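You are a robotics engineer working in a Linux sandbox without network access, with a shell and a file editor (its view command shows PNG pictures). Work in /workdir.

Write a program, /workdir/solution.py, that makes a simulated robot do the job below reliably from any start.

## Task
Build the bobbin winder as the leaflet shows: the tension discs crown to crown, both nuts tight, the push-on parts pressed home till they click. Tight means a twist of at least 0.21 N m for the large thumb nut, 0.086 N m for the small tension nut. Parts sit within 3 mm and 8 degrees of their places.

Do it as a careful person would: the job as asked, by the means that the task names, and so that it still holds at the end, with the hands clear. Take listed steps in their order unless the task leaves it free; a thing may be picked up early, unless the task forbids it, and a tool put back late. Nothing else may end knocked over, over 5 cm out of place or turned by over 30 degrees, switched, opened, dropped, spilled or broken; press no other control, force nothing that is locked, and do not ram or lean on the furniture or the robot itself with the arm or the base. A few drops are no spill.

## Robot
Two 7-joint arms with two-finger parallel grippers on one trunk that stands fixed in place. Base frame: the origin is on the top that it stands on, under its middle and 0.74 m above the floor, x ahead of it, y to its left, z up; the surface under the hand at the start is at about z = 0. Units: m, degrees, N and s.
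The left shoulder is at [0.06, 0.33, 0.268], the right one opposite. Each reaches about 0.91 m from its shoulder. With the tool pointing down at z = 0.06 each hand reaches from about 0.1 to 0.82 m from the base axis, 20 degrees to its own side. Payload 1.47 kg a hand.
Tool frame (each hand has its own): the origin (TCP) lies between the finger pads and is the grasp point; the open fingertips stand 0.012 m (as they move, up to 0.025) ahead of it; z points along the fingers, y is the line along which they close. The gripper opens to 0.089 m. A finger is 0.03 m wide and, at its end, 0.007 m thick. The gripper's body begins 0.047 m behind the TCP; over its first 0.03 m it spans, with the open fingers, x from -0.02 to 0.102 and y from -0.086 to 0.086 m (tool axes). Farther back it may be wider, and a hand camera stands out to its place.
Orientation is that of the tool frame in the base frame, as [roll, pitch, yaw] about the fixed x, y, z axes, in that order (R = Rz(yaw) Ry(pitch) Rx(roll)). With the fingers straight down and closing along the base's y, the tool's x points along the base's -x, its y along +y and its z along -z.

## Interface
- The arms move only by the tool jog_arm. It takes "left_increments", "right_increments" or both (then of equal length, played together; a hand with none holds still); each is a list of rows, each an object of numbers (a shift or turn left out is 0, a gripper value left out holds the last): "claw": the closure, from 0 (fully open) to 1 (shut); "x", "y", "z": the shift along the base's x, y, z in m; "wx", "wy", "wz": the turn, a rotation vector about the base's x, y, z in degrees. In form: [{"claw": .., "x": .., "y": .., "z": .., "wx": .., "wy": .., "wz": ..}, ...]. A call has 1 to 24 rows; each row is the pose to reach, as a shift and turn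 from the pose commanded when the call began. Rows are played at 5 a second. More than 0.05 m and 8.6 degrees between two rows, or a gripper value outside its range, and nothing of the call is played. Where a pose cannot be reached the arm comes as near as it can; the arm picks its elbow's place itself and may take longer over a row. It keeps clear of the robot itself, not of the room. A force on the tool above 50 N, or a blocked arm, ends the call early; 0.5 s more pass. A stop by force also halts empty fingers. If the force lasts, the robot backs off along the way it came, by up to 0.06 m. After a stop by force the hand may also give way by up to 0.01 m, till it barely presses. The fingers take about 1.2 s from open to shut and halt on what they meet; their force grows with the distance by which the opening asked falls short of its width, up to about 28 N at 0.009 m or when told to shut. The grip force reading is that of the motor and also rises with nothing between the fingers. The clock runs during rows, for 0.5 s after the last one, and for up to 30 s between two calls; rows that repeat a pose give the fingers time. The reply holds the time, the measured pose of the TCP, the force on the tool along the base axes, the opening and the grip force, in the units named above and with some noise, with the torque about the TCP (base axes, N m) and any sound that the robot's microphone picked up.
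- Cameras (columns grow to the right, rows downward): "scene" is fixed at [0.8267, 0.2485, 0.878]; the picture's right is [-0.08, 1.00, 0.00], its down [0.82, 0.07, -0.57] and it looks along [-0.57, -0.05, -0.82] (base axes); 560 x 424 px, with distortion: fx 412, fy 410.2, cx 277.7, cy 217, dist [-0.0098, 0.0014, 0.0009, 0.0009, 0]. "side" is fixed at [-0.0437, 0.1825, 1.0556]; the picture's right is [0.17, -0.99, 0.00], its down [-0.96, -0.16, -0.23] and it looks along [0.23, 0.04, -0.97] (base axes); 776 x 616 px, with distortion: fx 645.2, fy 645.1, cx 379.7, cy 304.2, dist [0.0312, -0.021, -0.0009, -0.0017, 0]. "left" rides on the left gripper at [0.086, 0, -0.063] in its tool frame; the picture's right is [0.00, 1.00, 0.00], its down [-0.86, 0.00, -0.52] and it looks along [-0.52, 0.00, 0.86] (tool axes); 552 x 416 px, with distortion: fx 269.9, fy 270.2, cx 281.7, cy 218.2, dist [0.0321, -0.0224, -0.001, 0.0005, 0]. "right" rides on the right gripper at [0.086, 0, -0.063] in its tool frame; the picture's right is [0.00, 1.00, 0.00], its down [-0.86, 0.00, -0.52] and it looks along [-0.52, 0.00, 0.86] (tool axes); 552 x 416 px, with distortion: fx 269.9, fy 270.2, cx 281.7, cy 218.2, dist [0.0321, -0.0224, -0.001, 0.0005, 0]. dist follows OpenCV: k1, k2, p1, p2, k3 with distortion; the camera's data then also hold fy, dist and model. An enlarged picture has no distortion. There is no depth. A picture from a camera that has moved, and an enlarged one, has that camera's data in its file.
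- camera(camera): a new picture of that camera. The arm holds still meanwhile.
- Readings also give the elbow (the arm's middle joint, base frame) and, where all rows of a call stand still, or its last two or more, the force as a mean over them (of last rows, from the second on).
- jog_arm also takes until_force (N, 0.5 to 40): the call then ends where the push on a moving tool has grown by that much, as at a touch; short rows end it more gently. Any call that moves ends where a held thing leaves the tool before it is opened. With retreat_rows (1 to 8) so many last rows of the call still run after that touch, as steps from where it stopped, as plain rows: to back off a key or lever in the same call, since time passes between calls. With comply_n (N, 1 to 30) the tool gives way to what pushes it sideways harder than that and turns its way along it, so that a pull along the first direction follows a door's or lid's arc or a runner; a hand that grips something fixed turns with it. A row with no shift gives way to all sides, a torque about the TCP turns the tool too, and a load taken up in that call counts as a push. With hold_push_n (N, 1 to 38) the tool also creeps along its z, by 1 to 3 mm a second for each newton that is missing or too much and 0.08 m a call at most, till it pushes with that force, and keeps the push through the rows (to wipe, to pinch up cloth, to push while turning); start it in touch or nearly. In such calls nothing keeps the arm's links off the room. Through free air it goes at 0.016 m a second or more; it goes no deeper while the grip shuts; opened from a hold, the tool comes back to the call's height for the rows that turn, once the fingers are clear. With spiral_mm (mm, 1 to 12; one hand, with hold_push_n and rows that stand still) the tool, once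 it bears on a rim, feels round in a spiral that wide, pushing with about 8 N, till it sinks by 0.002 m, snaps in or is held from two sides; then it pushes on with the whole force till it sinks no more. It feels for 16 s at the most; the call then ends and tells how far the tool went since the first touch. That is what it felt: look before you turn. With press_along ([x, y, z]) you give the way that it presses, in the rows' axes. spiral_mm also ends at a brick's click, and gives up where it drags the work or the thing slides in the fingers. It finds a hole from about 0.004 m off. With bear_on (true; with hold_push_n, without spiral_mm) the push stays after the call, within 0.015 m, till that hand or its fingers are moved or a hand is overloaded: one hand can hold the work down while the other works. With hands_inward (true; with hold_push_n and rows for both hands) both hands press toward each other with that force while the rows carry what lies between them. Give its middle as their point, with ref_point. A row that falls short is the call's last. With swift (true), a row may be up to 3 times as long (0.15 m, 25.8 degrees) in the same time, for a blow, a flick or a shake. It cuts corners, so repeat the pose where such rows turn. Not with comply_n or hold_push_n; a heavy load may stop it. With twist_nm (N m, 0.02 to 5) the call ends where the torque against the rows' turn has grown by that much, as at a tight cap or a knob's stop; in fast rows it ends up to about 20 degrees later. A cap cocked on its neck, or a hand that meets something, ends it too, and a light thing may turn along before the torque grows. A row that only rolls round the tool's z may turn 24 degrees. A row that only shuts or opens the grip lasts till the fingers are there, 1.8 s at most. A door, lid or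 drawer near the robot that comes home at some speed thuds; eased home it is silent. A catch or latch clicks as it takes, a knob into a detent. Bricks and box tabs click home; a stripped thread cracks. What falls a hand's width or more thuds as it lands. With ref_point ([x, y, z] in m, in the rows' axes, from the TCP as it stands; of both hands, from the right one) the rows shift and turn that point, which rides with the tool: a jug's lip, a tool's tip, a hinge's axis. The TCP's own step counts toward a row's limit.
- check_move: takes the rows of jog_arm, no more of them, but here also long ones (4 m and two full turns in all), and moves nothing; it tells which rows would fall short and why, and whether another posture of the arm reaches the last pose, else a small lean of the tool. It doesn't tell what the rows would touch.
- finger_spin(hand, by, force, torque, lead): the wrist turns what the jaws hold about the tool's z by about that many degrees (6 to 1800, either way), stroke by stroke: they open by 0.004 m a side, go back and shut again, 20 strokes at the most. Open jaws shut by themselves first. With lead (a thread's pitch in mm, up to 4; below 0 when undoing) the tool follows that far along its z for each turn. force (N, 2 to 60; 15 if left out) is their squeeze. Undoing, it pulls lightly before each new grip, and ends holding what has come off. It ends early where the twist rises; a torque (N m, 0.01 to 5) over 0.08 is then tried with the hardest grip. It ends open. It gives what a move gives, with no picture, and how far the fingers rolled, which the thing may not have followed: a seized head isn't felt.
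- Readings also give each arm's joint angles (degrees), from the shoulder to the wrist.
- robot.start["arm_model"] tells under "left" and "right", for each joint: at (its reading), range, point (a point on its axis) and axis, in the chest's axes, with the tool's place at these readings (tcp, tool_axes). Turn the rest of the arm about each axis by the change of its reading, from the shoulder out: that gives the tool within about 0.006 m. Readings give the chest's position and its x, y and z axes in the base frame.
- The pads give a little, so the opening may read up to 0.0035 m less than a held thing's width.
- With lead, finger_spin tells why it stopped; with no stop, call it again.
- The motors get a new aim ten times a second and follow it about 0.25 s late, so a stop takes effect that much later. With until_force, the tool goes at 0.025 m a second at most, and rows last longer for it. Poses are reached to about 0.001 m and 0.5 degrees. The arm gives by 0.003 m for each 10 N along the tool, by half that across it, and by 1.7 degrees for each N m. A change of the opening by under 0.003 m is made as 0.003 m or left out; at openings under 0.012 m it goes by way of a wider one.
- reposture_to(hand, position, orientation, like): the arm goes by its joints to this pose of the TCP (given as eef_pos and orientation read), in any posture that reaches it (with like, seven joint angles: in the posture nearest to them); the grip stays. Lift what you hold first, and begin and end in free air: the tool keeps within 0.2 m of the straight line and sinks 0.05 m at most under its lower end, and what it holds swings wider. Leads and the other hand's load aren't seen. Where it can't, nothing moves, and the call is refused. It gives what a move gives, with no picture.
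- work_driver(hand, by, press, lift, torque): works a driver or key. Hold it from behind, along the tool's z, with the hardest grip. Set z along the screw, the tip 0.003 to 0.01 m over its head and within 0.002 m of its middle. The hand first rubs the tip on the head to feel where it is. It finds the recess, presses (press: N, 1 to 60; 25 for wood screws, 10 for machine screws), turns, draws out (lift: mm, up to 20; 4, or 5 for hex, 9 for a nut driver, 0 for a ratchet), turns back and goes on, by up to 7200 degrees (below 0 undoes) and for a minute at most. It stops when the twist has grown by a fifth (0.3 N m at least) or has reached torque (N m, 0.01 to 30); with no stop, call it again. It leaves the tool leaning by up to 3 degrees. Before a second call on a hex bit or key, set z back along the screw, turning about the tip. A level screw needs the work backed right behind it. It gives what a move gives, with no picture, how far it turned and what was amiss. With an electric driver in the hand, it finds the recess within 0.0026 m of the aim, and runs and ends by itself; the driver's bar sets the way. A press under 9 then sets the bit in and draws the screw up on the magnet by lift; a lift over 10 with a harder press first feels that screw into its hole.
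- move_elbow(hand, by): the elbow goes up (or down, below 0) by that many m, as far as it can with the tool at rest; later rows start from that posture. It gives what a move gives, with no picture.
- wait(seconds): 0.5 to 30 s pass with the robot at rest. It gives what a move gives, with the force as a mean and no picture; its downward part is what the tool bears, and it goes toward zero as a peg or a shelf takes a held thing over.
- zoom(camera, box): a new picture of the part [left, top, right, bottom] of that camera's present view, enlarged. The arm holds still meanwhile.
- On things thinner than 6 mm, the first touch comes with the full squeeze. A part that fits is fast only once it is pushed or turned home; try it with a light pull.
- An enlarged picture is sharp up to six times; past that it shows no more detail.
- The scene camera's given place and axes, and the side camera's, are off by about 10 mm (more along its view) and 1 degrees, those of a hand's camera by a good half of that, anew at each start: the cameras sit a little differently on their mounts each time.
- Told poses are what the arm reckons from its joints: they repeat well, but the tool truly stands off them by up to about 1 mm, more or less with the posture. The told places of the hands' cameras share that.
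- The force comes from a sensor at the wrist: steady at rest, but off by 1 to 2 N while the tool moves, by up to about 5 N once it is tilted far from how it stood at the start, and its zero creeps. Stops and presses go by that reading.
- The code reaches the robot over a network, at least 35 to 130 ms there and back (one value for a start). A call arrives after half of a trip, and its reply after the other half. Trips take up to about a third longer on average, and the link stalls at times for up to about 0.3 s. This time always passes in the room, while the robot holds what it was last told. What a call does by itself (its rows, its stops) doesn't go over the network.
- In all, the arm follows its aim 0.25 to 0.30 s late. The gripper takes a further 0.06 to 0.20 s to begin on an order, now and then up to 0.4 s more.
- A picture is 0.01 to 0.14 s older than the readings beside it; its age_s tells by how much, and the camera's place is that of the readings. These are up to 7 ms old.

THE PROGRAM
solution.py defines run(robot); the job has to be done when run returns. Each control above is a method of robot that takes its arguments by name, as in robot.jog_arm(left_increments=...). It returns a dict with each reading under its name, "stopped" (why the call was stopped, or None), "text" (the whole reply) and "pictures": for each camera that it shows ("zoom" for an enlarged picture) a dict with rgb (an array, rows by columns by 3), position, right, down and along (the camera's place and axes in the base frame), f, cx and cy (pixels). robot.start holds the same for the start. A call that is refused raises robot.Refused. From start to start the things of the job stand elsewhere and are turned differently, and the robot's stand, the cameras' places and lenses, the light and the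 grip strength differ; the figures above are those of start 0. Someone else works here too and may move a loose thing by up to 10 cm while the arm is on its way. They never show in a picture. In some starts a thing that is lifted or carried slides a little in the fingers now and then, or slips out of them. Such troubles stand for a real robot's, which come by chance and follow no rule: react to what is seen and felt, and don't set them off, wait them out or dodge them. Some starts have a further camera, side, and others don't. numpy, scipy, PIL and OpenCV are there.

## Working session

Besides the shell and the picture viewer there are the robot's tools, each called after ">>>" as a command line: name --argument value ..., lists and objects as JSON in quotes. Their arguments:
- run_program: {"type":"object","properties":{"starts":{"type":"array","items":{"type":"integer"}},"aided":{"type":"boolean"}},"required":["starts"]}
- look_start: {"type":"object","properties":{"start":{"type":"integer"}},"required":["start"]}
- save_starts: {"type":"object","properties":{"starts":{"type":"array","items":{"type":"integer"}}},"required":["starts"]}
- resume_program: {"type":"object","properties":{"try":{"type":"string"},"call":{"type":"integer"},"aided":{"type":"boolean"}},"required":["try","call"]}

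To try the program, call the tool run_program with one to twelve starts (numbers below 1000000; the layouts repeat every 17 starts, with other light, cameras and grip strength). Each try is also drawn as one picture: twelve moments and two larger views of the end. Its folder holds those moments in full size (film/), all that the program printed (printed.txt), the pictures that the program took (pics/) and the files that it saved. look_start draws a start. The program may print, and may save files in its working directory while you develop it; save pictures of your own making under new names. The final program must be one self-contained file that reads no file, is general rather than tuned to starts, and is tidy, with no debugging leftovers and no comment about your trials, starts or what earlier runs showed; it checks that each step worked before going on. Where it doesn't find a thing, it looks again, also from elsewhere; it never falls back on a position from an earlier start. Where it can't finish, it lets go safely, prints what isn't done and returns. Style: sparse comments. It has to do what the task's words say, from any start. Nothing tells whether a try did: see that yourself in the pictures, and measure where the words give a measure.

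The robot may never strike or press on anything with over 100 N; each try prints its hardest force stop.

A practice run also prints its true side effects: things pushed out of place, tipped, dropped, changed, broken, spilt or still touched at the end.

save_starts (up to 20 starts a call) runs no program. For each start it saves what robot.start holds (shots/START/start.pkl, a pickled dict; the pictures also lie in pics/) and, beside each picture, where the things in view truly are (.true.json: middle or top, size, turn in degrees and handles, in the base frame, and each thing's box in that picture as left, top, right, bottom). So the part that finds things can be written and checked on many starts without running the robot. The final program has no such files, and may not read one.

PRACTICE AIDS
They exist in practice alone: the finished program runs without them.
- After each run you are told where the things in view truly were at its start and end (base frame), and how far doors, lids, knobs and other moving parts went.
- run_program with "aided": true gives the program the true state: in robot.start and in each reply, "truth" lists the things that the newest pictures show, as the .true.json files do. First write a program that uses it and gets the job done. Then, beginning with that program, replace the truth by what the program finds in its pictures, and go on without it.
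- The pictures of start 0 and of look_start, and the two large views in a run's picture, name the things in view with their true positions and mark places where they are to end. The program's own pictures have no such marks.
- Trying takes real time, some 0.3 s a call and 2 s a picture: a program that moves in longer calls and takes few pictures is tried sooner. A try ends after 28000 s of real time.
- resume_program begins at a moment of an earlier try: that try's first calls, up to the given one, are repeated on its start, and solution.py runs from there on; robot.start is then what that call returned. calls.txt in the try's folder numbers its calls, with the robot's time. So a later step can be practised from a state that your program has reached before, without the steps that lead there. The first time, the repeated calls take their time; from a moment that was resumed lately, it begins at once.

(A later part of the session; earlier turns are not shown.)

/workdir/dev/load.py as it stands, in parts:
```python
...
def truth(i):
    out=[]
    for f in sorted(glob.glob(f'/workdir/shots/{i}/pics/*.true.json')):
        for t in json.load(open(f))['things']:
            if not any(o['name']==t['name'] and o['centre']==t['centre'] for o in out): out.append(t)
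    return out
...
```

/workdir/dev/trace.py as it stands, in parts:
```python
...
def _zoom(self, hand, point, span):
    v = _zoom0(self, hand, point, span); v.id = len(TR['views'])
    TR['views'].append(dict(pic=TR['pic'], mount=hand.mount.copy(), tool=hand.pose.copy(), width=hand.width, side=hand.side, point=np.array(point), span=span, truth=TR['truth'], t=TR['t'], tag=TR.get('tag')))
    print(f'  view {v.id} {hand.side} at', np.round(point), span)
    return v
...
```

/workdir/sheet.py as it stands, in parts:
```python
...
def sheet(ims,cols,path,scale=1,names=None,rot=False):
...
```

```bash
cd /workdir && cat src/30_kit.py src/40_find.py
```

```text
# ---------------------------------------------------------------- the kit

TOP = 12  # height of the plate and of the peg board
PLATE, BOARD = Slab(268.6, 122.6, TOP), Slab(157, 157, TOP)
PEG_PITCH, PEG_SHOULDER = 55, 20
LEAFLET_WIDTH, LEAFLET_HEIGHT, LEAFLET_SLOPE = 420, 310, 60
SITES = {'axle': (-70, 0), 'pin': (-0.6, 0), 'post': (52, -32), 'guide hole': (52, 35), 'spool hole': (105, 12)}
CRANK_RADIUS, CRANK_FOOT = 45, 9.2


def ring(bore, radius, height, inner, outer):
    return Solid([(bore, inner), (bore + inner, 0), (radius - outer, 0), (radius, outer), (radius, height - outer),
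                  (radius - outer, height), (bore + inner, height), (bore, height - inner)])


def stud(collar, shoulder, radius, height, chamfer):
    return Solid([(0, 0), (collar, 0), (collar, shoulder - 0.5), (collar - 0.5, shoulder), (radius, shoulder),
                  (radius, height - chamfer), (radius - chamfer, height), (0, height)])


def upside_down(solid):
    return Solid((solid.outline * [1, -1] + [0, solid.height])[::-1])


HOLE = Solid([(0, 0), (3.45, 0), (3.45, 0.02), (0, 0.02)])
SCREW = Solid([(0, 0), (4.5, 0), (4.5, 1), (3.7, 2), (0, 2)])
CRANK_PIN = Solid([(0, 0), (3, 0), (3, 16), (2, 17), (0, 17)])
FIXTURES = {'axle': stud(12, 6, 4, 44, 1.5), 'pin': stud(8, 4, 3, 17.5, 1), 'post': stud(7.5, 12, 3, 46, 1.3),
            'guide hole': HOLE, 'spool hole': HOLE}
SCREWS = [(u, v, 0) for u in (-124.2, 124.2) for v in (-51.1, 51.1)]
DISC = Solid([(3.33, 0), (13, 0), (13, 1.5), (10, 2.63), (7, 3.45), (3.33, 4)])

# grip: the radius that the jaws take, the height at which they take it and the height of their tips.
# seat: the height of the part's foot over the plate's top once it is home.
Part = namedtuple('Part', 'solid tint grip site seat kind')
PARTS = {
    'bush': Part(ring(4.25, 8, 24.3, 1, 1), 'brass', (8, 17, 9), 'axle', 6, 'loose'),
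    'spindle': Part(Solid([(0, 0), (12.1, 0), (12.5, 0.4), (12.5, 1.4), (12, 1.9), (9, 1.9), (9, 20.9), (8, 21.9),
                           (2.9, 21.9), (2.9, 34.9), (1.9, 35.9), (0, 35.9)]), 'steel', (9, 14, 7), 'pin', 4, 'loose'),
    'tyre': Part(ring(9.17, 14, 8, 1, 1.6), 'black', (14, 4.5, 1.5), 'pin', 6, 'push'),
    'bobbin': Part(Solid([(3.1, 0), (10.2, 0), (10.2, 1.2), (4.8, 1.2), (4.8, 10.3), (10.2, 10.3), (10.2, 11.5),
                          (3.5, 11.5), (3.1, 11.1)]), 'steel', (10.2, 6, 0), 'pin', 26, 'push'),
    'wheel': Part(Solid([(8.26, 1), (9.26, 0), (53.5, 0), (55, 1.5), (55, 7.7), (53.5, 9.2), (16, 9.2), (16, 21.6),
                         (15.4, 22.2), (8.76, 22.2), (8.26, 21.7)]), 'red', (16, 17, 11.5), 'axle', 6, 'loose'),
    'washer': Part(ring(4.34, 12.5, 2.4, 0.6, 0.5), 'steel', (12.5, 1.2, -2), 'axle', 30.3, 'loose'),
    'large nut': Part(Solid([(4.3, 0), (9, 0), (9, 3), (14, 3), (14, 14.5), (13.5, 15), (4.9, 15), (4.3, 14.4)]),
                      'brass', (14, 9, 4), 'axle', 32.7, 'nut'),
    'knob': Part(Solid([(0, 0), (8.2, 0), (9, 0.8), (9, 17.5), (10.5, 23), (10.5, 30), (9.7, 32.4), (7.5, 34), (0, 34)]),
                 'wood', (10.5, 26, 18), 'crank', 15.2, 'push'),
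    'lower disc': Part(DISC, 'steel', (13, 0.8, -2.5), 'post', 12, 'loose'),
    'upper disc': Part(upside_down(DISC), 'steel', (13, 3.2, 0), 'post', 16, 'loose'),
    'spring': Part(ring(4.8, 6.3, 14.2, 0.5, 0.5), 'black', (6.3, 9, 3), 'post', 20, 'loose'),
    'small nut': Part(ring(3.3, 10.4, 12, 0.6, 0.5), 'black', (10.4, 7, 2.5), 'post', 34, 'nut'),
    'guide post': Part(Solid([(0, 0), (2, 0), (3, 1), (3, 8), (7, 8), (7, 24), (4.2, 27), (4.2, 29), (7, 32), (7, 39.5),
                              (6.2, 41), (4.5, 42), (0, 42)]), 'white', (7, 30, 17), 'guide hole', -8, 'push'),
    'spool pin': Part(Solid([(0, 0), (2, 0), (3, 1), (3, 8), (9, 8), (9, 15.2), (8.2, 16), (3.25, 16), (3.25, 85),
                             (2.25, 86), (0, 86)]), 'steel', (3.25, 52, 38), 'spool hole', -8, 'push'),
    'felt': Part(ring(3.9, 16, 4, 0.7, 0.5), 'red', (16, 2, -1), 'spool hole', 8, 'loose'),
    'spool': Part(Solid([(3.7, 0), (13.5, 0), (13.5, 4.1), (10.5, 4.1), (12.5, 8), (12.5, 47.5), (10.5, 51.4),
                         (13.5, 51.4), (13.5, 55.5), (3.7, 55.5)]), 'green', (13.5, 48, 36), 'spool hole', 12, 'loose'),
    'stopper': Part(Solid([(3.2, 0), (14, 0), (14, 2.3), (13.5, 2.8), (8, 2.8), (8, 12.3), (7.3, 13), (4, 13),
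                           (3.2, 12.2)]), 'blue', (8, 9, 4.5), 'spool hole', 67.5, 'push')}


def on_plate(plate, site, height=0):
    return plate @ frame((*SITES[site], height))


def plate_bodies(plate):
    return ([(PLATE, plate)] + [(solid, on_plate(plate, site)) for site, solid in FIXTURES.items()]
            + [(SCREW, plate @ frame(at)) for at in SCREWS])


def blocks_of(solid, pose):
    """Upright cylinders that fill a body."""
    levels = np.unique(solid.outline[:, 1])
    radii = [np.flatnonzero(solid.mask[int((a + b) / 2 / solid.GRAIN) + 4]).max(initial=0) * solid.GRAIN + 0.3
             for a, b in zip(levels, levels[1:])]
    runs = []
    for low, high, radius in zip(levels, levels[1:], radii):
        if runs and abs(radius - runs[-1][2]) < 2.5:
            runs[-1] = (runs[-1][0], high, max(radius, runs[-1][2]))
        else:
            runs.append((low, high, radius))
    return [cylinder(pose @ frame(low * Z), radius, high - low) for low, high, radius in runs]


# ---------------------------------------------------------------- finding things

YAWS = np.arange(0, 360, 15)
SWEEP = [(40, 130), (240, 20), (-230, 90), (-220, -130), (30, -150), (330, -150), (330, 170), (-400, 0)]


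def shifted(pose, x):
    """A pose moved by x[:3] and turned about its own origin by x[3:], both in base axes."""
    turned = frame(turn=x[3:6]) @ pose
    turned[:3, 3] = place_of(pose) + x[:3]
    return turned


class Bench(Rig):
    """Finds the plate, the leaflet, the peg board and the loose parts."""

    def __init__(self, robot):
        super().__init__(robot)
        self.plate = self.room = self.board = self.leaflet = None
        self.loose = {}

    def ready_hands(self):
        return [hand for hand in self.hands if hand.plate is not None]

    def look(self, hands, point, distance, span, yaws=YAWS, yaw_costs=0, skip=()):
        """Brings a hand's camera to see a point from this distance; returns the hand and its picture."""
        poses, costs = [], []
        for tilt in (0, -18, 18):
            for yaw, cost in zip(yaws, np.broadcast_to(yaw_costs, len(yaws))):
                pose = downward(yaw, tilt)
                poses.append(moved(pose, point - apply(pose, CAMERA_AT + distance * unit(np.array([-0.47, 0, 1])))))
                costs.append(cost + abs(tilt) / 18)
        sight = self.in_sight([apply(pose, CAMERA_AT) for pose in poses], point, ('unseen', *skip))
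        costs = costs + 6 * np.exp(-np.maximum(sight, 0) / (0.12 * span))
        options = [option._replace(cost=option.cost + (hand is not hands[0]))
                   for hand in hands for option in self.options(hand, poses, FULL_OPENING, costs=costs)]
        option = self.reach(sorted(options, key=lambda option: option.cost))
        if option is None:
            return None, None
        if option.hand.width < FULL_OPENING - 5:
            self.set_jaws(option.hand, FULL_OPENING)
        return option.hand, self.zoom(option.hand, point, span)

    def set_plate(self, plate):
        self.plate = plate
        self.room = plate if place_of(plate) @ plate[:3, 1] > 0 else plate @ frame(turn=180 * Z)
        self.room = moved(self.room, -place_of(self.room) * Z)
        self.things['plate'] = [box(plate, -PLATE.half - TOP * Z, PLATE.half)]
        for site in ('axle', 'pin', 'post'):
            self.things[site] = blocks_of(FIXTURES[site], on_plate(plate, site))

    def set_leaflet(self, foot, half_width):
        """The leaflet leans back from its foot line, and the bench may end right behind it."""
        self.leaflet = (foot, half_width)
        slope = foot @ frame(turn=LEAFLET_SLOPE * X)
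        depth = LEAFLET_HEIGHT * np.cos(np.radians(LEAFLET_SLOPE))
        self.things['leaflet'] = [box(slope, (-half_width, -4, -60), (half_width, LEAFLET_HEIGHT, 6)),
                                  box(foot, (-half_width, 0.6 * depth, 0), (half_width, 1.3 * depth, 160))]
        own = np.vstack([self.start_shape, [(*hand.foot, 150) for hand in self.hands]])
        local = apply(inverse(self.room), own[:, :3])
        back = max(apply(inverse(self.room), place_of(foot))[1] + depth, (local[:, 1] + own[:, 3]).max())
        left, right = min(-580, local[:, 0].min() - 150), max(580, local[:, 0].max() + 300)
        self.things['walls'] = [box(self.room, low, high) for low, high in (
            ((-2000, back, 0), (2000, 2000, 2000)), ((-2000, -2000, 0), (left, 2000, 2000)),
            ((right, -2000, 0), (2000, 2000, 2000)))]

    def find_plate(self):
        self.start_shape = np.vstack([self.body(hand, hand.joints)[0] for hand in self.hands])
        for hand in self.hands:
            self.jog(hand, moved(hand.pose, max(0, 400 - hand.pose[2, 3]) * Z), FULL_OPENING)
        self.things['unseen'] = [box(frame(), (-900, -900, 0), (900, 900, 95))]
        for _ in range(2):
            pictures = [self.call('camera', camera=name)['pictures'][name] for name in self.robot.start['pictures']]
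            guesses = [find_dark_slab(View(picture), PLATE, TOP) for picture in pictures]
            for _, guess in sorted(guesses, key=lambda guess: -guess[0] + 9 * (norm(place_of(guess[1])) > 750))[:3]:
                self.set_plate(guess)
                self.set_leaflet(self.room @ frame((40, 130, 0)), 320)
                nearer = sorted(self.hands, key=lambda hand: norm(hand.foot - place_of(guess)))
                hand, view = self.look(nearer[:1], place_of(guess), 380, 330)
                if view is not None and self.confirm_plate(view):
                    return hand
        raise Trouble('the base plate was not found')

    def confirm_plate(self, view):
        rough = find_dark_slab(view, PLATE, TOP)[1]
        x = fit(lambda x: [(view, PLATE, shifted(rough, x))], np.zeros(6), [9, 9, 9, 1, 1, 3], [8, 6, 4, 3])
        ways = [shifted(rough, x) @ frame(turn=turn * Z) for turn in (0, 180)]
        scores = [np.mean([view.support(solid, on_plate(way, site), slack=1.2)[0] for site, solid in FIXTURES.items()])
                  for way in ways]
        if max(scores) < 0.25 or min(scores) > 0.8 * max(scores):
            return False
        way = ways[np.argmax(scores)]
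        self.set_plate(frame((*place_of(way)[:2], TOP), heading(way[:3, 0]) * Z))
        self.set_leaflet(self.room @ frame((40, 140, 0)), 320)
        return True

    def calibrate(self, hand):
        """Learns how the camera truly sits on the hand, and where the plate stands by this arm's reckoning."""
        views, x, plate = [], np.zeros(10), self.plate
        middle = apply(plate, (10, 0, 10))

        def bodies(x, first=0):
            listed = plate_bodies(shifted(plate, np.r_[x[6:9], 0, 0, x[9]]))[first:]
            for view in views:
                view.set_mount(frame(x[:3], x[3:6]))
            return [(view, solid, pose) for view in views for solid, pose in listed]

        sigma, seen = np.array([7, 7, 9, 0.8, 0.8, 0.8, 12, 12, 0.05, 3]), []
        for height, span in ((240, 240), (200, 200), (170, 170), (125, 110), (125, 100), (125, 100)):
            crowding = sum(3 * np.cos(np.radians(YAWS - yaw) / 2) ** 8 for yaw in seen)
            poses = [moved(downward(yaw), (*middle[:2], TOP + height)) for yaw in YAWS]
            option = self.reach(self.options(hand, poses, FULL_OPENING, costs=crowding))
            if option is not None:
                seen.append(YAWS[option.index])
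                views.append(self.zoom(hand, middle, span))
                if len(views) <= 3:
                    x = fit(bodies, x, sigma, [14, 9, 6, 4, 2.5])
        if len(views) < 3:
            return
        x = fit(lambda x: bodies(x, 1), x, sigma, [2.5, 1.5, 1, 0.7])
        plate, x[6:] = shifted(plate, np.r_[x[6:9], 0, 0, x[9]]), 0
        x[8] = self.feel_plate(hand, plate) - plate[2, 3]
        x[:3] += x[8] * CAMERA_AXES.T @ -Z
        x = fit(lambda x: bodies(x, 1), x, sigma, [1, 0.7, 0.5, 0.5])
        if np.median([view.support(solid, pose, slack=0.4)[0] for view, solid, pose in bodies(x, 1)
                      if view.shows(place_of(pose))]) > 0.3:
            hand.mount, hand.plate = frame(x[:3], x[3:6]), shifted(plate, np.r_[x[6:9], 0, 0, x[9]])

    def feel_plate(self, hand, plate):
        """The height of the plate's top, by a light touch of the shut fingertips."""
        self.set_jaws(hand, 10)
        reach = tip_reach(hand.width)
        poses = [moved(downward(yaw), apply(plate, (u, v, reach + 5))) for yaw in YAWS
                 for u, v in ((5, 38), (-25, -38), (-25, 38))]
        option = self.reach(self.options(hand, poses, hand.width, rise=85, near=('plate',), held=('unseen',)))
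        level = plate[2, 3]
        if option is not None:
            self.jog(hand, option.pose)
            if self.jog(hand, moved(option.pose, -9 * Z), step=1, until_force=3)['stopped']:
                level = np.clip(hand.pose[2, 3] - reach, level - 2, level + 2)
            self.jog(hand, option.hover, FULL_OPENING)
        return level

    def find_leaflet(self, hand):
        """Finds the line where the bench's colour gives way to the whiter paper."""
        toward = heading(-self.room[:3, 1])
        _, view = self.look([hand], apply(self.room, (40, 170, 0)), 450, 600, toward + np.array([0, -15, 15]))
        if view is None:
            return
        us, vs, count = np.arange(-400, 480, 2), np.arange(90, 360, 2), LEAFLET_WIDTH // 2
        found = []
        for yaw in np.arange(-14, 14.1, 1):
            base = self.room @ frame(turn=yaw * Z)
            image, shown = view.from_above(base, us, vs)
            white = np.where(shown, np.log((image[..., 2] + 8) / (image[..., 1] + 8)), np.nan)
            rise = np.nan_to_num(np.clip(white[6:] - white[:-6], -0.12, 0.12)).astype(np.float32)
            found.append((cv2.GaussianBlur(cv2.blur(rise, (count, 1)), (1, 7), 1.5), base))
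        score, base = max(found, key=lambda entry: entry[0].max())
        row = score.max(1).argmax()
        likely = us[score[row] > 0.96 * score.max()]
        if score.max() > 0.03:
            self.set_leaflet(base @ frame(((likely[0] + likely[-1]) / 2, vs[row + 3], 0)),
                             (LEAFLET_WIDTH + likely[-1] - likely[0]) / 2 + 5)

    def find_board(self, view):
        back = inverse(self.plate)
        contrast, rough = find_dark_slab(view, BOARD, TOP, lambda at: (abs(apply(back, at)) < PLATE.half + 8)[..., :2].all(-1))
        if contrast < 0.35:
            return
        x = fit(lambda x: [(view, BOARD, shifted(rough, x))], np.zeros(6), [6, 6, 0.3, 0.1, 0.1, 3], [6, 4, 2.5, 1.5])
        self.board = shifted(rough, x)
        self.things['board'] = [box(self.board, -BOARD.half - TOP * Z, BOARD.half)]
        self.things['pegs'] = [cylinder(self.board @ frame((u * PEG_PITCH, v * PEG_PITCH, 0)), 6.5, 11)
                               for u in (-1, 0, 1) for v in (-1, 0, 1)]

    def level_under(self, point):
        for slab, pose in ((PLATE, self.plate), (BOARD, self.board)):
            if pose is not None and (abs(apply(inverse(pose), point)) < slab.half)[:2].all():
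                return TOP
        return 0

    def spots(self, view):
        """Places on the bench at which the picture shows something."""
        found, scale = [], view.scale_at(view.on_level(view.size / 2, 0))
        for pixel in round_spots(view, 7 * scale):
            spot = view.on_level(pixel, 8)
            spot = view.on_level(pixel, self.level_under(spot) + 8)
            ball = np.r_[spot, 0][None]
            solid = [block for name in ('leaflet', 'walls', 'mast', 'feet') for block in self.things[name]]
            if (view.shows(spot + 8 * np.array([X, -X, Y, -Y])).all() and norm(spot - view.eye) < 620
                    and distances(solid, ball)[0] > 4
                    and self.in_sight(view.eye, spot, ('unseen', *self.loose, *SITES, 'pegs'))[0] > 0):
                found.append(spot)
        return found
```

```bash
cd /workdir && cat build.sh dev/load.py dev/rv.py dev/trace.py dev/x_survey.py dev/x_pose.py sheet.py; ls start0/pics v | head -80; cat runs/007_start3/printed.txt | head -150
```

```text
#!/bin/bash
# build.sh [extra dev files...]
cd /workdir; cat src/[0-9]*.py "$@" > solution.py; python3 -m py_compile solution.py && wc -l solution.py; rm -rf __pycache__
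import glob,sys,pickle,json,time,os
sys.path.insert(0,'/workdir')
from sheet import sheet
exec(compile(''.join(open(f).read() for f in sorted(glob.glob('/workdir/src/[0-9]*.py'))),'solution.py','exec'))
np.set_printoptions(precision=2,suppress=True,linewidth=160)
def shot(i): return pickle.load(open(f'/workdir/shots/{i}/start.pkl','rb'))
def truth(i):
    out=[]
    for f in sorted(glob.glob(f'/workdir/shots/{i}/pics/*.true.json')):
        for t in json.load(open(f))['things']:
            if not any(o['name']==t['name'] and o['centre']==t['centre'] for o in out): out.append(t)
    return out
def draw(view,bodies,im=None,col=(0,255,0)):
    im=view.rgb.astype(np.uint8).copy() if im is None else im
    for s,p in bodies:
        for u in view.outline(s,p,[(a,b) for a,b in bodies if b is not p])[1]:
            cv2.circle(im,(int(u[0]*16),int(u[1]*16)),8,col,-1,cv2.LINE_AA,4)
    return im
from load import *
import glob
class Dummy:
    class Refused(Exception): pass
def loadrun(r):
    d=sorted(glob.glob(f'/workdir/runs/{int(r):03d}_*'))[0]
    o=pickle.load(open(d+'/out.pkl','rb')); o['dir']=d
    return o
def mkview(o,i,final=True):
    e=o['views'][i]
    return View(e['pic'],o['state']['hands'][e['side']][0] if final else e['mount'],e['tool'],e['width'])
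def mkjob(o,cls=None):
    r=Dummy(); r.start=o['start']; j=(cls or Bench)(r)
    for k,v in o['state'].items():
        if k=='things': j.things={n:[Block(*b) for b in bl] for n,bl in v.items()}
        elif k=='hands':
            for h in j.hands: h.mount,h.plate=v[h.side]
        else: setattr(j,k,v)
    return j


# ======== development trace (not part of the final program)
import pickle, time, os
np.set_printoptions(precision=2, suppress=True, linewidth=200)
TR = dict(n=0, views=[], t=0, truth={})
def _short(v):
    if isinstance(v, list) and v and isinstance(v[0], dict):
        return f"{len(v)}r:" + ' '.join(f"{k}={x * (1000 if k in 'xyz' else 1):.2f}" for k, x in v[-1].items() if abs(x) > 1e-5 or k == 'claw')
    if isinstance(v, list): return str(np.round(v, 3).tolist())
    return str(v)
def _call(self, control, **a):
    try:
        r = _call0(self, control, **a)
    except self.robot.Refused as e:
        print('  REFUSED', control, {k: _short(v) for k, v in a.items()}, e); raise
    TR['t'] = r.get('t', TR['t']); TR['last'] = r
    if 'truth' in r: TR['truth'] = r['truth']
    side = a.get('hand') or a.get('camera') or ('left' if 'left_increments' in a else 'right')
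    h = self.hands[side == 'right']
    if control in ('zoom', 'camera'):
        TR['pic'] = r['pictures'].get('zoom') or r['pictures'][side]
    else:
        extra = ''
        if control == 'reposture_to': extra = 'dq %s' % np.abs(np.degrees(h.joints) - a['like']).max().round(); a = dict(hand=side, like=[round(x) for x in a['like']])
        lines = [l for l in r['text'].split('\n') if not l.startswith(('left_', 'right_', 'chest', 't:', 'truth'))]
        print(f"  [{TR['t']:.1f}] {control}", ' '.join(f'{k}:{_short(v)}' for k, v in a.items()), '->', place_of(h.pose).round(1), f'w{h.width:.1f}', 'F', h.force.round(1), extra, r['stopped'] or '', '|', ' / '.join(lines)[:400])
    return r
_call0 = Rig.call; Rig.call = _call
def _zoom(self, hand, point, span):
    v = _zoom0(self, hand, point, span); v.id = len(TR['views'])
    TR['views'].append(dict(pic=TR['pic'], mount=hand.mount.copy(), tool=hand.pose.copy(), width=hand.width, side=hand.side, point=np.array(point), span=span, truth=TR['truth'], t=TR['t'], tag=TR.get('tag')))
    print(f'  view {v.id} {hand.side} at', np.round(point), span)
    return v
_zoom0 = Rig.zoom; Rig.zoom = _zoom
def dump(job):
    st = {k: v for k, v in vars(job).items() if k in ('plate', 'room', 'board', 'leaflet', 'loose', 'built', 'start_shape')}
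    st['things'] = {k: [tuple(b) for b in v] for k, v in job.things.items()}
    st['hands'] = {h.side: (h.mount, h.plate) for h in job.hands}
    pickle.dump(dict(views=TR['views'], state=st, start=job.robot.start, extra=TR.get('extra')), open('out.pkl', 'wb'))


def run(robot):
    job = Bench(robot)
    try:
        hand = job.find_plate(); print('plate', place_of(job.plate), heading(job.plate[:3, 0]))
        TR['tag'] = 'calib'
        for h in (hand, job.other(hand)):
            job.calibrate(h); print('mount', h.side, place_of(h.mount), turn_between(np.eye(4), h.mount), None if h.plate is None else (place_of(h.plate), heading(h.plate[:3, 0])))
        job.set_plate(hand.plate)
        TR['tag'] = 'leaf'
        job.find_leaflet(hand); print('leaflet', apply(inverse(job.room), place_of(job.leaflet[0])), job.leaflet[1], heading((inverse(job.room) @ job.leaflet[0])[:3, 0]))
        done = []
        for u, v in SWEEP:
            TR['tag'] = 'scan'
            h, view = job.look([hand, job.other(hand)], apply(job.room, (u, v, 0)), 340, 300)
            if view is None: print('no view', u, v); continue
            if job.board is None and u == 240: job.find_board(view); print('board', job.board)
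            TR['tag'] = 'spot'
            for s in job.spots(view):
                if all(norm(s - d) > 14 for d in done) and not (abs(apply(inverse(job.plate), s)) < PLATE.half + 5)[:2].all():
                    done.append(s); job.zoom(h, s, 80)
    finally:
        dump(job)


def run(robot):
    job = Bench(robot)
    for hand in job.hands:
        job.jog(hand, moved(hand.pose, max(0, 400 - hand.pose[2, 3]) * Z), FULL_OPENING)
    def report(h, r, tag):
        out = [tag, round(r['t'], 2) if 't' in r else None, 'eef', np.array(r.get(h.side + '_eef_pos', [0, 0, 0])) * 1000, np.array(r.get(h.side + '_orientation', 0))]
        for k, p in r.get('pictures', {}).items():
            v = View(p); cam = np.eye(4); cam[:3, :3] = CAMERA_AXES; cam[:3, 3] = CAMERA_AT
            t = v.told @ inverse(cam); out += ['cam->tcp', place_of(t), Rotation.from_matrix(t[:3, :3]).as_euler('xyz', True)]
        out += ['fk', place_of(h.tools(h.joints[None])[0])]
        print('   ', *out)
    for side, at, yaw in ((0, (316, 187, 140), 180), (0, (316, 187, 140), 90), (0, (450, 450, 140), 180), (1, (316, 187, 140), 180), (1, (280, -100, 160), 200)):
        h = job.hands[side]
        job.reach(job.options(h, [moved(downward(yaw), at)], 89)); report(h, TR['last'], 'rep')
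        report(h, job.call('zoom', camera=h.side, box=[200, 150, 300, 226]), 'zoom')
        report(h, job.call('camera', camera=h.side), 'cam')
        report(h, job.call('wait', seconds=1), 'wait')
        report(h, job.call('zoom', camera=h.side, box=[200, 150, 300, 226]), 'zoom')
        if yaw == 180 and at[0] == 316:
            target = moved(downward(yaw), at)
            for k in range(4): job.jog(h, target, dwell=1)
            for d in (0.3, 0.3, 0.3, -0.3, -0.3, -0.3, 1, -1, 0, 0):
                job.call('jog_arm', **{h.side + '_increments': [dict(x=d / 1000)] * 2})
            for d in (-30, 30, -30, 30):
                job.call('jog_arm', **{h.side + '_increments': [dict(z=d / 1000)] * 1})
                report(h, job.call('wait', seconds=0.5), 'wait')
            print(job.call('jog_arm', **{h.side + '_increments': [dict(z=0.001)]})['text'])
import sys,pickle,cv2,numpy as np
def sheet(ims,cols,path,scale=1,names=None,rot=False):
    h=max(i.shape[0] for i in ims); w=max(i.shape[1] for i in ims)
    rows=(len(ims)+cols-1)//cols
    S=np.zeros((rows*h,cols*w,3),np.uint8)
    for k,i in enumerate(ims):
        i=i[::-1,::-1] if rot else i
        i=np.ascontiguousarray(i[:,:,::-1])
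        if names: cv2.putText(i,str(names[k]),(5,18),0,0.6,(0,255,255),1)
        S[k//cols*h:k//cols*h+i.shape[0],k%cols*w:k%cols*w+i.shape[1]]=i
    if scale!=1: S=cv2.resize(S,None,fx=scale,fy=scale,interpolation=cv2.INTER_AREA if scale<1 else cv2.INTER_CUBIC)
    cv2.imwrite(path,S)
start0/pics:
000_left.json
000_left.png
000_right.json
000_right.png
000_scene.json
000_scene.png
000_side.json
000_side.png

v:
a.png
b.png
scene0.png
scene1.png
scene2.png
  [1.0] jog_arm left_increments:2r:z=60.90 claw=0.00 -> [383.6 258.7 399.7] w88.9 F [ 0.  -0.2 -0.2]   | left joints allow a turn about the tool's z of: [90.0, -350.0]
  [2.2] jog_arm right_increments:3r:z=103.30 claw=0.00 -> [382.1 -83.  399.6] w88.9 F [0.2 0.  0.1]   | right joints allow a turn about the tool's z of: [320.0, -30.0]
  [5.8] reposture_to hand:left like:[41, -53, 0, 147, 0, 86, -139] -> [226.1 185.2 292.7] w88.9 F [-0.2 -0.2 -0.1] dq 1.0  | 
  view 0 left at [302. 185.  12.] 330
plate [315.96 196.62  12.  ] -90.42227294578275
  [7.4] reposture_to hand:left like:[29, -36, 0, 145, 0, 71, -136] -> [315.8 186.4 251.8] w88.9 F [-0.2 -0.1  0.3] dq 1.0  | 
  view 1 left at [316. 187.  22.] 240
  [10.5] reposture_to hand:left like:[29, -35, 0, 151, 0, 64, -31] -> [315.7 187.  212. ] w88.9 F [-0.2 -0.1 -0.2] dq 1.0  | 
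  view 2 left at [316. 187.  22.] 200
  [13.7] reposture_to hand:left like:[29, -33, 0, 155, 0, 58, 74] -> [315.6 187.  182. ] w88.9 F [-0.3 -0.1  0.7] dq 1.0  | 
  view 3 left at [316. 187.  22.] 170
  [16.4] reposture_to hand:left like:[29, -28, 0, 159, 0, 49, 149] -> [316.6 186.3 136.8] w88.9 F [-0.4  0.1 -0.2] dq 1.0  | 
  view 4 left at [316. 187.  22.] 110
  [19.6] reposture_to hand:left like:[29, -28, 0, 159, 0, 49, 29] -> [315.9 186.4 136.7] w88.9 F [-0.3 -0.3 -0.3] dq 0.0  | 
  view 5 left at [316. 187.  22.] 100
  [22.7] reposture_to hand:left like:[29, -28, 0, 159, 0, 49, -76] -> [315.9 186.5 136.5] w88.9 F [ 0.  -0.2  0.1] dq 2.0  | 
  view 6 left at [316. 187.  22.] 100
  [25.2] jog_arm left_increments:2r:claw=0.89 -> [315.9 186.6 136.8] w9.5 F [-0.2 -0.3  0. ]   | left joints allow a turn about the tool's z of: [150.0, -300.0]
  [26.2] reposture_to hand:left like:[25, -20, 0, 155, 0, 45, -80] -> [352.9 195.  126.5] w9.5 F [-0.5  0.  -0.2] dq 0.0  | 
  [27.5] jog_arm left_increments:3r:x=-0.59 y=-0.29 z=-84.36 wx=0.14 wy=-0.24 wz=-0.20 -> [351.2 194.2  43. ] w9.5 F [-0.2 -0.2  0.3]   | left joints allow a turn about the tool's z of: [100.0, -260.0]
  [29.4] jog_arm left_increments:10r:x=1.11 y=0.51 z=-9.86 wx=-0.11 wy=0.34 wz=0.30 until_force:3 -> [352.5 194.5  37.1] w9.5 F [ 0.  -0.1  0.7]  stopped in row 7 (left hand): the force on the tool changed by as much as was asked; the commanded pose now lies on the row's line, as far along as the tool got | left joints allow a turn about the tool's z of: [90.0, -250.0] / stopped in row 7 (left hand): the force on the tool changed by as much as was asked; the commanded pose now lies on the row's line, as far along as the tool got
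  [30.6] jog_arm left_increments:3r:x=-0.19 y=0.21 z=90.04 wx=0.01 wy=0.41 wz=0.30 claw=0.00 -> [351.9 195.6 127.7] w81.5 F [0.4 0.  0.3]   | left joints allow a turn about the tool's z of: [140.0, -300.0]
mount left [ 3.32  1.86 -8.3 ] [ 0.14 -0.06 -0.13] (array([314.34, 199.9 ,  11.96]), np.float64(-90.27505343568004))
  [34.5] reposture_to hand:left like:[25, -30, 0, 125, 0, 85, -80] -> [351.6 196.  348. ] w88.6 F [-0.4 -0.5  0.2] dq 0.0  | 
  [36.2] reposture_to hand:left like:[76, -44, -27, 132, 17, 129, -65] -> [ 82.7 235.  381.6] w88.6 F [-0.6 -0.5  0.4] dq 2.0  | 
  [38.4] reposture_to hand:left like:[87, -38, 38, 108, 23, 102, -26] -> [-225.8  164.8  420. ] w88.6 F [-0.1 -0.1 -0.1] dq 0.0  | 
  [39.2] reposture_to hand:left like:[87, -38, 38, 108, 23, 102, -26] -> [-225.9  164.9  420. ] w88.6 F [-0.3 -0.4 -0.1] dq 0.0  | 
  [40.6] reposture_to hand:right like:[64, 20, 0, 87, 0, 73, -116] -> [316.  187.2 251.9] w88.9 F [0.1 0.3 0.2] dq 3.0  | 
  view 7 right at [316. 187.  22.] 240
  [43.7] reposture_to hand:right like:[64, 21, 0, 92, 0, 67, -11] -> [315.7 186.4 212.1] w88.9 F [ 0.   0.1 -0.1] dq 0.0  | 
  view 8 right at [316. 187.  22.] 200
  [46.8] reposture_to hand:right like:[64, 23, 0, 95, 0, 63, 94] -> [315.9 187.2 181.3] w88.9 F [0.  0.1 0.1] dq 0.0  | 
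  view 9 right at [316. 187.  22.] 170
  [49.2] reposture_to hand:right like:[64, 25, 0, 98, 0, 56, 154] -> [315.6 186.4 137.4] w88.9 F [0.1 0.1 0. ] dq 0.0  | 
  view 10 right at [316. 187.  22.] 110
  [52.2] reposture_to hand:right like:[64, 25, 0, 98, 0, 56, 49] -> [315.2 186.5 137.1] w88.9 F [ 0.   0.1 -0.1] dq 3.0  | 
  view 11 right at [316. 187.  22.] 100
  [55.1] reposture_to hand:right like:[64, 25, 0, 98, 0, 56, -56] -> [316.  186.9 137.4] w88.9 F [0.1 0.  0.1] dq 3.0  | 
  view 12 right at [316. 187.  22.] 100
  [57.4] jog_arm right_increments:2r:claw=0.89 -> [315.9 186.7 137. ] w10.5 F [0.  0.1 0. ]   | right joints allow a turn about the tool's z of: [260.0, -130.0]
  [58.4] reposture_to hand:right like:[69, 29, 0, 94, 0, 57, -51] -> [276.6 223.6 127.3] w10.5 F [0.1 0.1 0. ] dq 2.0  | 
  [59.6] jog_arm right_increments:3r:x=-0.69 y=-0.18 z=-85.13 wx=-0.01 wy=0.22 wz=-0.00 -> [275.1 223.7  42.5] w10.5 F [-0.1 -0.2  0. ]   | right joints allow a turn about the tool's z of: [250.0, -150.0]
  [62.0] jog_arm right_increments:10r:x=0.81 y=-0.28 z=-9.33 wx=-0.07 wy=-0.27 wz=-0.00 until_force:3 -> [275.8 222.5  37. ] w10.5 F [ 0.  -0.2  0.6]  stopped in row 9 (right hand): the force on the tool changed by as much as was asked; the commanded pose now lies on the row's line, as far along as the tool got | right joints allow a turn about the tool's z of: [250.0, -150.0] / stopped in row 9 (right hand): the force on the tool changed by as much as was asked; the commanded pose now lies on the row's line, as far along as the tool got
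  [63.2] jog_arm right_increments:3r:x=0.11 y=0.92 z=90.17 wx=0.05 wy=-0.09 claw=0.00 -> [275.6 223.6 126.1] w77.3 F [-0.3  0.1 -0.9]   | right joints allow a turn about the tool's z of: [250.0, -150.0]
mount right [-0.2  -0.05  0.05] [ 0.43 -0.37  0.45] (array([314.08, 198.6 ,  11.83]), np.float64(-89.9951188504052))
  [66.0] reposture_to hand:right like:[48, -38, -38, 108, -23, 102, 26] -> [ 378.  -416.2  419.5] w88.9 F [ 0.1  0.4 -0.2] dq 4.0  | 
  [68.9] reposture_to hand:left like:[57, -73, 28, 116, -5, 87, -63] -> [  7.2 131.5 578.4] w88.6 F [-1.1 -0.2  0.5] dq 64.0  | 
  [71.9] reposture_to hand:left like:[32, -19, 0, 113, 0, 86, -134] -> [382.5 132.8 369.3] w88.6 F [0.  0.1 0. ] dq 0.0  | 
  [72.8] reposture_to hand:left like:[32, -19, 0, 117, 0, 82, -134] -> [382.2 132.9 343.7] w88.6 F [-0.4  0.1 -0.5] dq 0.0  | 
  view 13 left at [484. 159.   0.] 600
leaflet [-37. 216.   0.] 236.0 -2.3337877319175665e-17
  [74.4] reposture_to hand:left like:[30, -19, 0, 133, 0, 66, -135] -> [387.1 144.2 244.9] w88.6 F [-0.3 -0.4  0.4] dq 2.0  | 
  view 14 left at [444. 159.   0.] 300
  view 15 left at [423. 122.   8.] 80
  view 16 left at [390.   7.   8.] 80
  view 17 left at [448. 258.   8.] 80
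  view 18 left at [520.  91.   8.] 80
  view 19 left at [411.  31.   8.] 80
  view 20 left at [495. 176.   8.] 80
  view 21 left at [522.  72.   8.] 80
  view 22 left at [482.  90.   8.] 80
  [77.3] reposture_to hand:left like:[60, -9, 0, 123, 0, 65, -120] -> [275.5 -38.8 244.7] w88.6 F [-0.4 -0.4 -0.3] dq 2.0  | 
  view 23 left at [333. -40.   0.] 300
board [[  0.01  -1.    -0.   332.7 ]
 [  1.     0.01   0.   -44.16]
 [ -0.    -0.     1.    12.18]
 [  0.     0.     0.     1.  ]]
  view 24 left at [276. -42.  20.] 80
  view 25 left at [337. -96.  20.] 80
  view 26 left at [374. -47.  20.] 80
  view 27 left at [374. -32.  20.] 80
  view 28 left at [323. -58.  20.] 80
  view 29 left at [282.   8.  20.] 80
  view 30 left at [522. 110.   8.] 80
  view 31 left at [335.   7.  20.] 80
  view 32 left at [447. -44.   8.] 80
  view 33 left at [479. 128.   8.] 80
  view 34 left at [282. -98.  20.] 80
  view 35 left at [384. -99.  20.] 80
  view 36 left at [461.  25.   8.] 80
  view 37 left at [ 255. -119.   20.] 80
  view 38 left at [256.  29.  20.] 80
  [81.8] reposture_to hand:left like:[-11, -33, 0, 144, 0, 69, -146] -> [364.5 387.2 245.2] w88.6 F [-0.5 -0.3  0.1] dq 0.0  | 
  view 39 left at [405. 429.   0.] 300
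  view 40 left at [416. 402.   8.] 80
  view 41 left at [424. 388.   8.] 80
  view 42 left at [287. 553.   8.] 80
  view 43 left at [325. 417.   8.] 80
  view 44 left at [390. 654.   8.] 80
  view 45 left at [464. 386.   8.] 80
  view 46 left at [406. 440.   8.] 80
  view 47 left at [366. 375.   8.] 80
  view 48 left at [363. 393.   8.] 80
  view 49 left at [382. 353.   8.] 80
  view 50 left at [399. 343.   8.] 80
  [85.7] reposture_to hand:left like:[-23, -60, 0, 158, 0, 83, -38] -> [242.5 404.6 244.9] w88.6 F [-0.1 -0.1  0. ] dq 1.0  | 
  view 51 left at [185. 421.   0.] 300
  view 52 left at [184. 343.   8.] 80
  view 53 left at [ 37. 265.   8.] 80
  [89.5] reposture_to hand:left like:[68, -51, 0, 154, 0, 77, -37] -> [148.6 114.1 244.7] w88.6 F [-0.5 -0.4 -0.2] dq 1.0  | 
  view 54 left at [164. 171.   0.] 300
  view 55 left at [165. 329.   8.] 80
  [91.8] reposture_to hand:right like:[47, -26, -38, 86, -17, 114, 19] -> [ 377.9 -416.3  510.3] w88.9 F [ 0.2  0.  -0.3] dq 3.0  | 
  [94.2] reposture_to hand:right like:[125, -37, -22, 98, -6, 109, 15] -> [ 65.3 -62.2 519.4] w88.9 F [ 0.   0.3 -0.2] dq 4.0  | 
  [95.4] reposture_to hand:right like:[135, -34, 0, 99, 0, 115, 0] -> [-103.4 -168.1  509.7] w88.9 F [ 0.1 -0.5 -0.2] dq 4.0  | 
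  [96.6] reposture_to hand:right like:[135, -43, 0, 121, 0, 103, 0] -> [-102.4 -167.3  419.7] w88.9 F [ 0.1 -0.1  0. ] dq 5.0  | 
  [98.4] reposture_to hand:left like:[84, 1, 0, 113, 0, 66, -81] -> [ 106.  -144.7  244.5] w88.6 F [-0.4  0.2 -0.3] dq 4.0  | 
  view 56 left at [ 163. -129.    0.] 300
  view 57 left at [ 340. -112.   20.] 80
  view 58 left at [250.  60.  20.] 80
  view 59 left at [126.   9.   8.] 80
  view 60 left at [ 22. -50.   8.] 80
  [101.7] reposture_to hand:left like:[52, 42, 0, 55, 0, 84, -53] -> [ 467.4 -188.2  244.6] w88.6 F [-0.2 -0.3  0.1] dq 1.0  | 
  view 61 left at [ 483. -131.    0.] 300
  view 62 left at [353.  13.  20.] 80
  view 63 left at [374.  46.   8.] 80
  view 64 left at [ 412. -122.    8.] 80
  view 65 left at [468. -41.   8.] 80
  view 66 left at [414. -73.   8.] 80
  view 67 left at [618.  13.   8.] 80
  [103.8] reposture_to hand:left like:[52, 49, -1, 33, 0, 98, -53] -> [ 466.8 -189.1  299.6] w88.6 F [-0.6 -0.1 -0.1] dq 0.0  | 
  [106.3] reposture_to hand:left like:[41, 2, 2, 82, 7, 90, -61] -> [400.9 -33.8 438.1] w88.6 F [-0.6 -0.3 -0.1] dq 1.0  | 
  [108.6] reposture_to hand:left like:[-38, -23, 0, 128, 0, 75, -98] -> [345.4 549.  299.2] w88.6 F [-0.2  0.   0.1] dq 2.0  | 
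  [110.3] reposture_to hand:left like:[-38, -22, 0, 136, 0, 66, -98] -> [345.7 548.7 244.8] w88.6 F [-0.5 -0.5  0. ] dq 0.0  | 
  view 68 left at [316. 600.   0.] 300
  view 69 left at [ 94. 642.   8.] 80
```

View /workdir/start0/pics/000_scene.png

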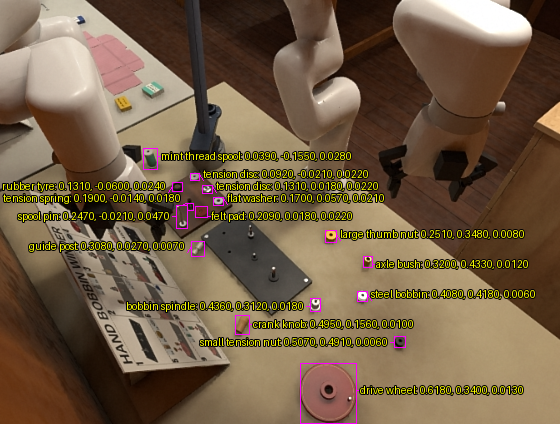

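```bash
cd /workdir/dev && python3 -c "
from load import *
t=truth(0)
for x in t: print(json.dumps(x)[:260])
for i in range(17):
    print(i,[(x['centre'][2],x.get('turn'),x.get('tilt'),x['size']) for x in truth(i) if x['name']=='tension disc'])
"; ls ../runs/002_start8/pics | head -30
```

```text
{"name": "axle bush", "centre": [0.32, 0.433, 0.012], "size": [0.016, 0.015, 0.024], "yaw": 97.0, "tilt": 0, "foot_top_z": [0.0, 0.024], "box": [252, 75, 266, 90]}
{"name": "drive wheel", "centre": [0.618, 0.34, 0.013], "size": [0.11, 0.11, 0.026], "yaw": 71.0, "tilt": 0, "foot_top_z": [0.0, 0.026], "box": [191, 230, 248, 277]}
{"name": "flat washer", "centre": [0.17, 0.057, 0.021], "size": [0.025, 0.024, 0.002], "yaw": -135.0, "tilt": 0, "foot_top_z": [0.02, 0.023]}
{"name": "bobbin spindle", "centre": [0.436, 0.312, 0.018], "size": [0.025, 0.024, 0.036], "yaw": 147.0, "tilt": 0, "foot_top_z": [0.0, 0.036], "box": [179, 156, 197, 174]}
{"name": "steel bobbin", "centre": [0.408, 0.418, 0.006], "size": [0.02, 0.019, 0.012], "yaw": -159.0, "tilt": 0, "foot_top_z": [0.0, 0.012], "box": [246, 139, 260, 155]}
{"name": "tension disc", "centre": [0.131, 0.018, 0.022], "size": [0.026, 0.025, 0.004], "yaw": -135.0, "tilt": 0, "foot_top_z": [0.02, 0.024]}
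{"name": "tension disc", "centre": [0.092, -0.021, 0.022], "size": [0.026, 0.025, 0.004], "yaw": -135.0, "tilt": 180, "foot_top_z": [0.02, 0.024]}
{"name": "tension spring", "centre": [0.19, -0.014, 0.018], "size": [0.013, 0.013, 0.014], "yaw": -65.0, "tilt": 90, "foot_top_z": [0.01, 0.026]}
{"name": "felt pad", "centre": [0.209, 0.018, 0.022], "size": [0.032, 0.03, 0.004], "yaw": -135.0, "tilt": 0, "foot_top_z": [0.02, 0.024]}
{"name": "mint thread spool", "centre": [0.039, -0.155, 0.028], "size": [0.027, 0.027, 0.056], "yaw": 16.0, "tilt": 0, "foot_top_z": [0.0, 0.056]}
{"name": "large thumb nut", "centre": [0.251, 0.348, 0.008], "size": [0.028, 0.027, 0.015], "yaw": -65.0, "tilt": 0, "foot_top_z": [0.0, 0.015], "box": [174, 4, 200, 34]}
{"name": "crank knob", "centre": [0.495, 0.156, 0.01], "size": [0.021, 0.021, 0.034], "yaw": -21.0, "tilt": 86, "foot_top_z": [-0.001, 0.022], "box": [93, 190, 108, 212]}
{"name": "rubber tyre", "centre": [0.131, -0.06, 0.024], "size": [0.028, 0.028, 0.008], "yaw": -135.0, "tilt": 0, "foot_top_z": [0.02, 0.028]}
{"name": "small tension nut", "centre": [0.507, 0.491, 0.006], "size": [0.021, 0.02, 0.012], "yaw": 167.0, "tilt": 0, "foot_top_z": [0.0, 0.012], "box": [293, 197, 306, 211]}
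{"name": "guide post", "centre": [0.308, 0.027, 0.007], "size": [0.014, 0.014, 0.042], "yaw": -25.0, "tilt": 90, "foot_top_z": [0.0, 0.014]}
{"name": "spool pin", "centre": [0.247, -0.021, 0.047], "size": [0.018, 0.018, 0.086], "yaw": -135.0, "tilt": 0, "foot_top_z": [0.004, 0.09]}
0 [(0.022, None, 0, [0.026, 0.025, 0.004]), (0.022, None, 180, [0.026, 0.025, 0.004])]
1 [(0.022, None, 0, [0.026, 0.025, 0.004]), (0.022, None, 180, [0.026, 0.025, 0.004])]
2 [(0.022, None, 0, [0.026, 0.025, 0.004]), (0.022, None, 180, [0.026, 0.025, 0.004])]
3 [(0.022, None, 0, [0.026, 0.025, 0.004]), (0.022, None, 180, [0.026, 0.025, 0.004])]
4 [(0.022, None, 0, [0.026, 0.025, 0.004]), (0.022, None, 180, [0.026, 0.025, 0.004])]
5 [(0.022, None, 0, [0.026, 0.025, 0.004]), (0.022, None, 180, [0.026, 0.025, 0.004])]
6 [(0.022, None, 0, [0.026, 0.025, 0.004]), (0.022, None, 180, [0.026, 0.025, 0.004])]
7 [(0.022, None, 0, [0.026, 0.025, 0.004]), (0.022, None, 180, [0.026, 0.025, 0.004])]
8 [(0.022, None, 0, [0.026, 0.025, 0.004]), (0.022, None, 180, [0.026, 0.025, 0.004])]
9 [(0.022, None, 0, [0.026, 0.025, 0.004]), (0.022, None, 180, [0.026, 0.025, 0.004])]
10 [(0.022, None, 0, [0.026, 0.025, 0.004]), (0.022, None, 180, [0.026, 0.025, 0.004])]
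11 [(0.022, None, 0, [0.026, 0.025, 0.004]), (0.022, None, 180, [0.026, 0.025, 0.004])]
12 [(0.022, None, 0, [0.026, 0.025, 0.004]), (0.022, None, 180, [0.026, 0.025, 0.004])]
13 [(0.022, None, 0, [0.026, 0.025, 0.004]), (0.022, None, 180, [0.026, 0.025, 0.004])]
14 [(0.022, None, 0, [0.026, 0.025, 0.004]), (0.022, None, 180, [0.026, 0.025, 0.004])]
15 [(0.022, None, 0, [0.026, 0.025, 0.004]), (0.022, None, 180, [0.026, 0.025, 0.004])]
16 [(0.022, None, 0, [0.026, 0.025, 0.004]), (0.022, None, 180, [0.026, 0.025, 0.004])]
000_left.json
000_left.png
000_right.json
000_right.png
000_scene.json
000_scene.png
000_side.json
000_side.png
003_scene.json
003_scene.png
004_zoom.json
004_zoom.png
005_zoom.json
005_zoom.png
006_zoom.json
006_zoom.png
007_zoom.json
007_zoom.png
008_zoom.json
008_zoom.png
```

```bash
cd /workdir && python3 -c "
import cv2,glob,pickle,numpy as np
from sheet import sheet
fs=sorted(glob.glob('runs/002_start8/pics/00[4-8]_zoom.png'))
ims=[cv2.imread(f)[:,:,::-1] for f in fs]; print([i.shape for i in ims])
sheet(ims,3,'v/a.png',1,names=[f[-12:] for f in fs])
"; ls runs/003_start3/pics | wc -l; ls runs/004_start3/pics | wc -l
```

```text
[(420, 560, 3), (420, 560, 3), (420, 560, 3), (420, 560, 3), (420, 560, 3)]
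42
46
```

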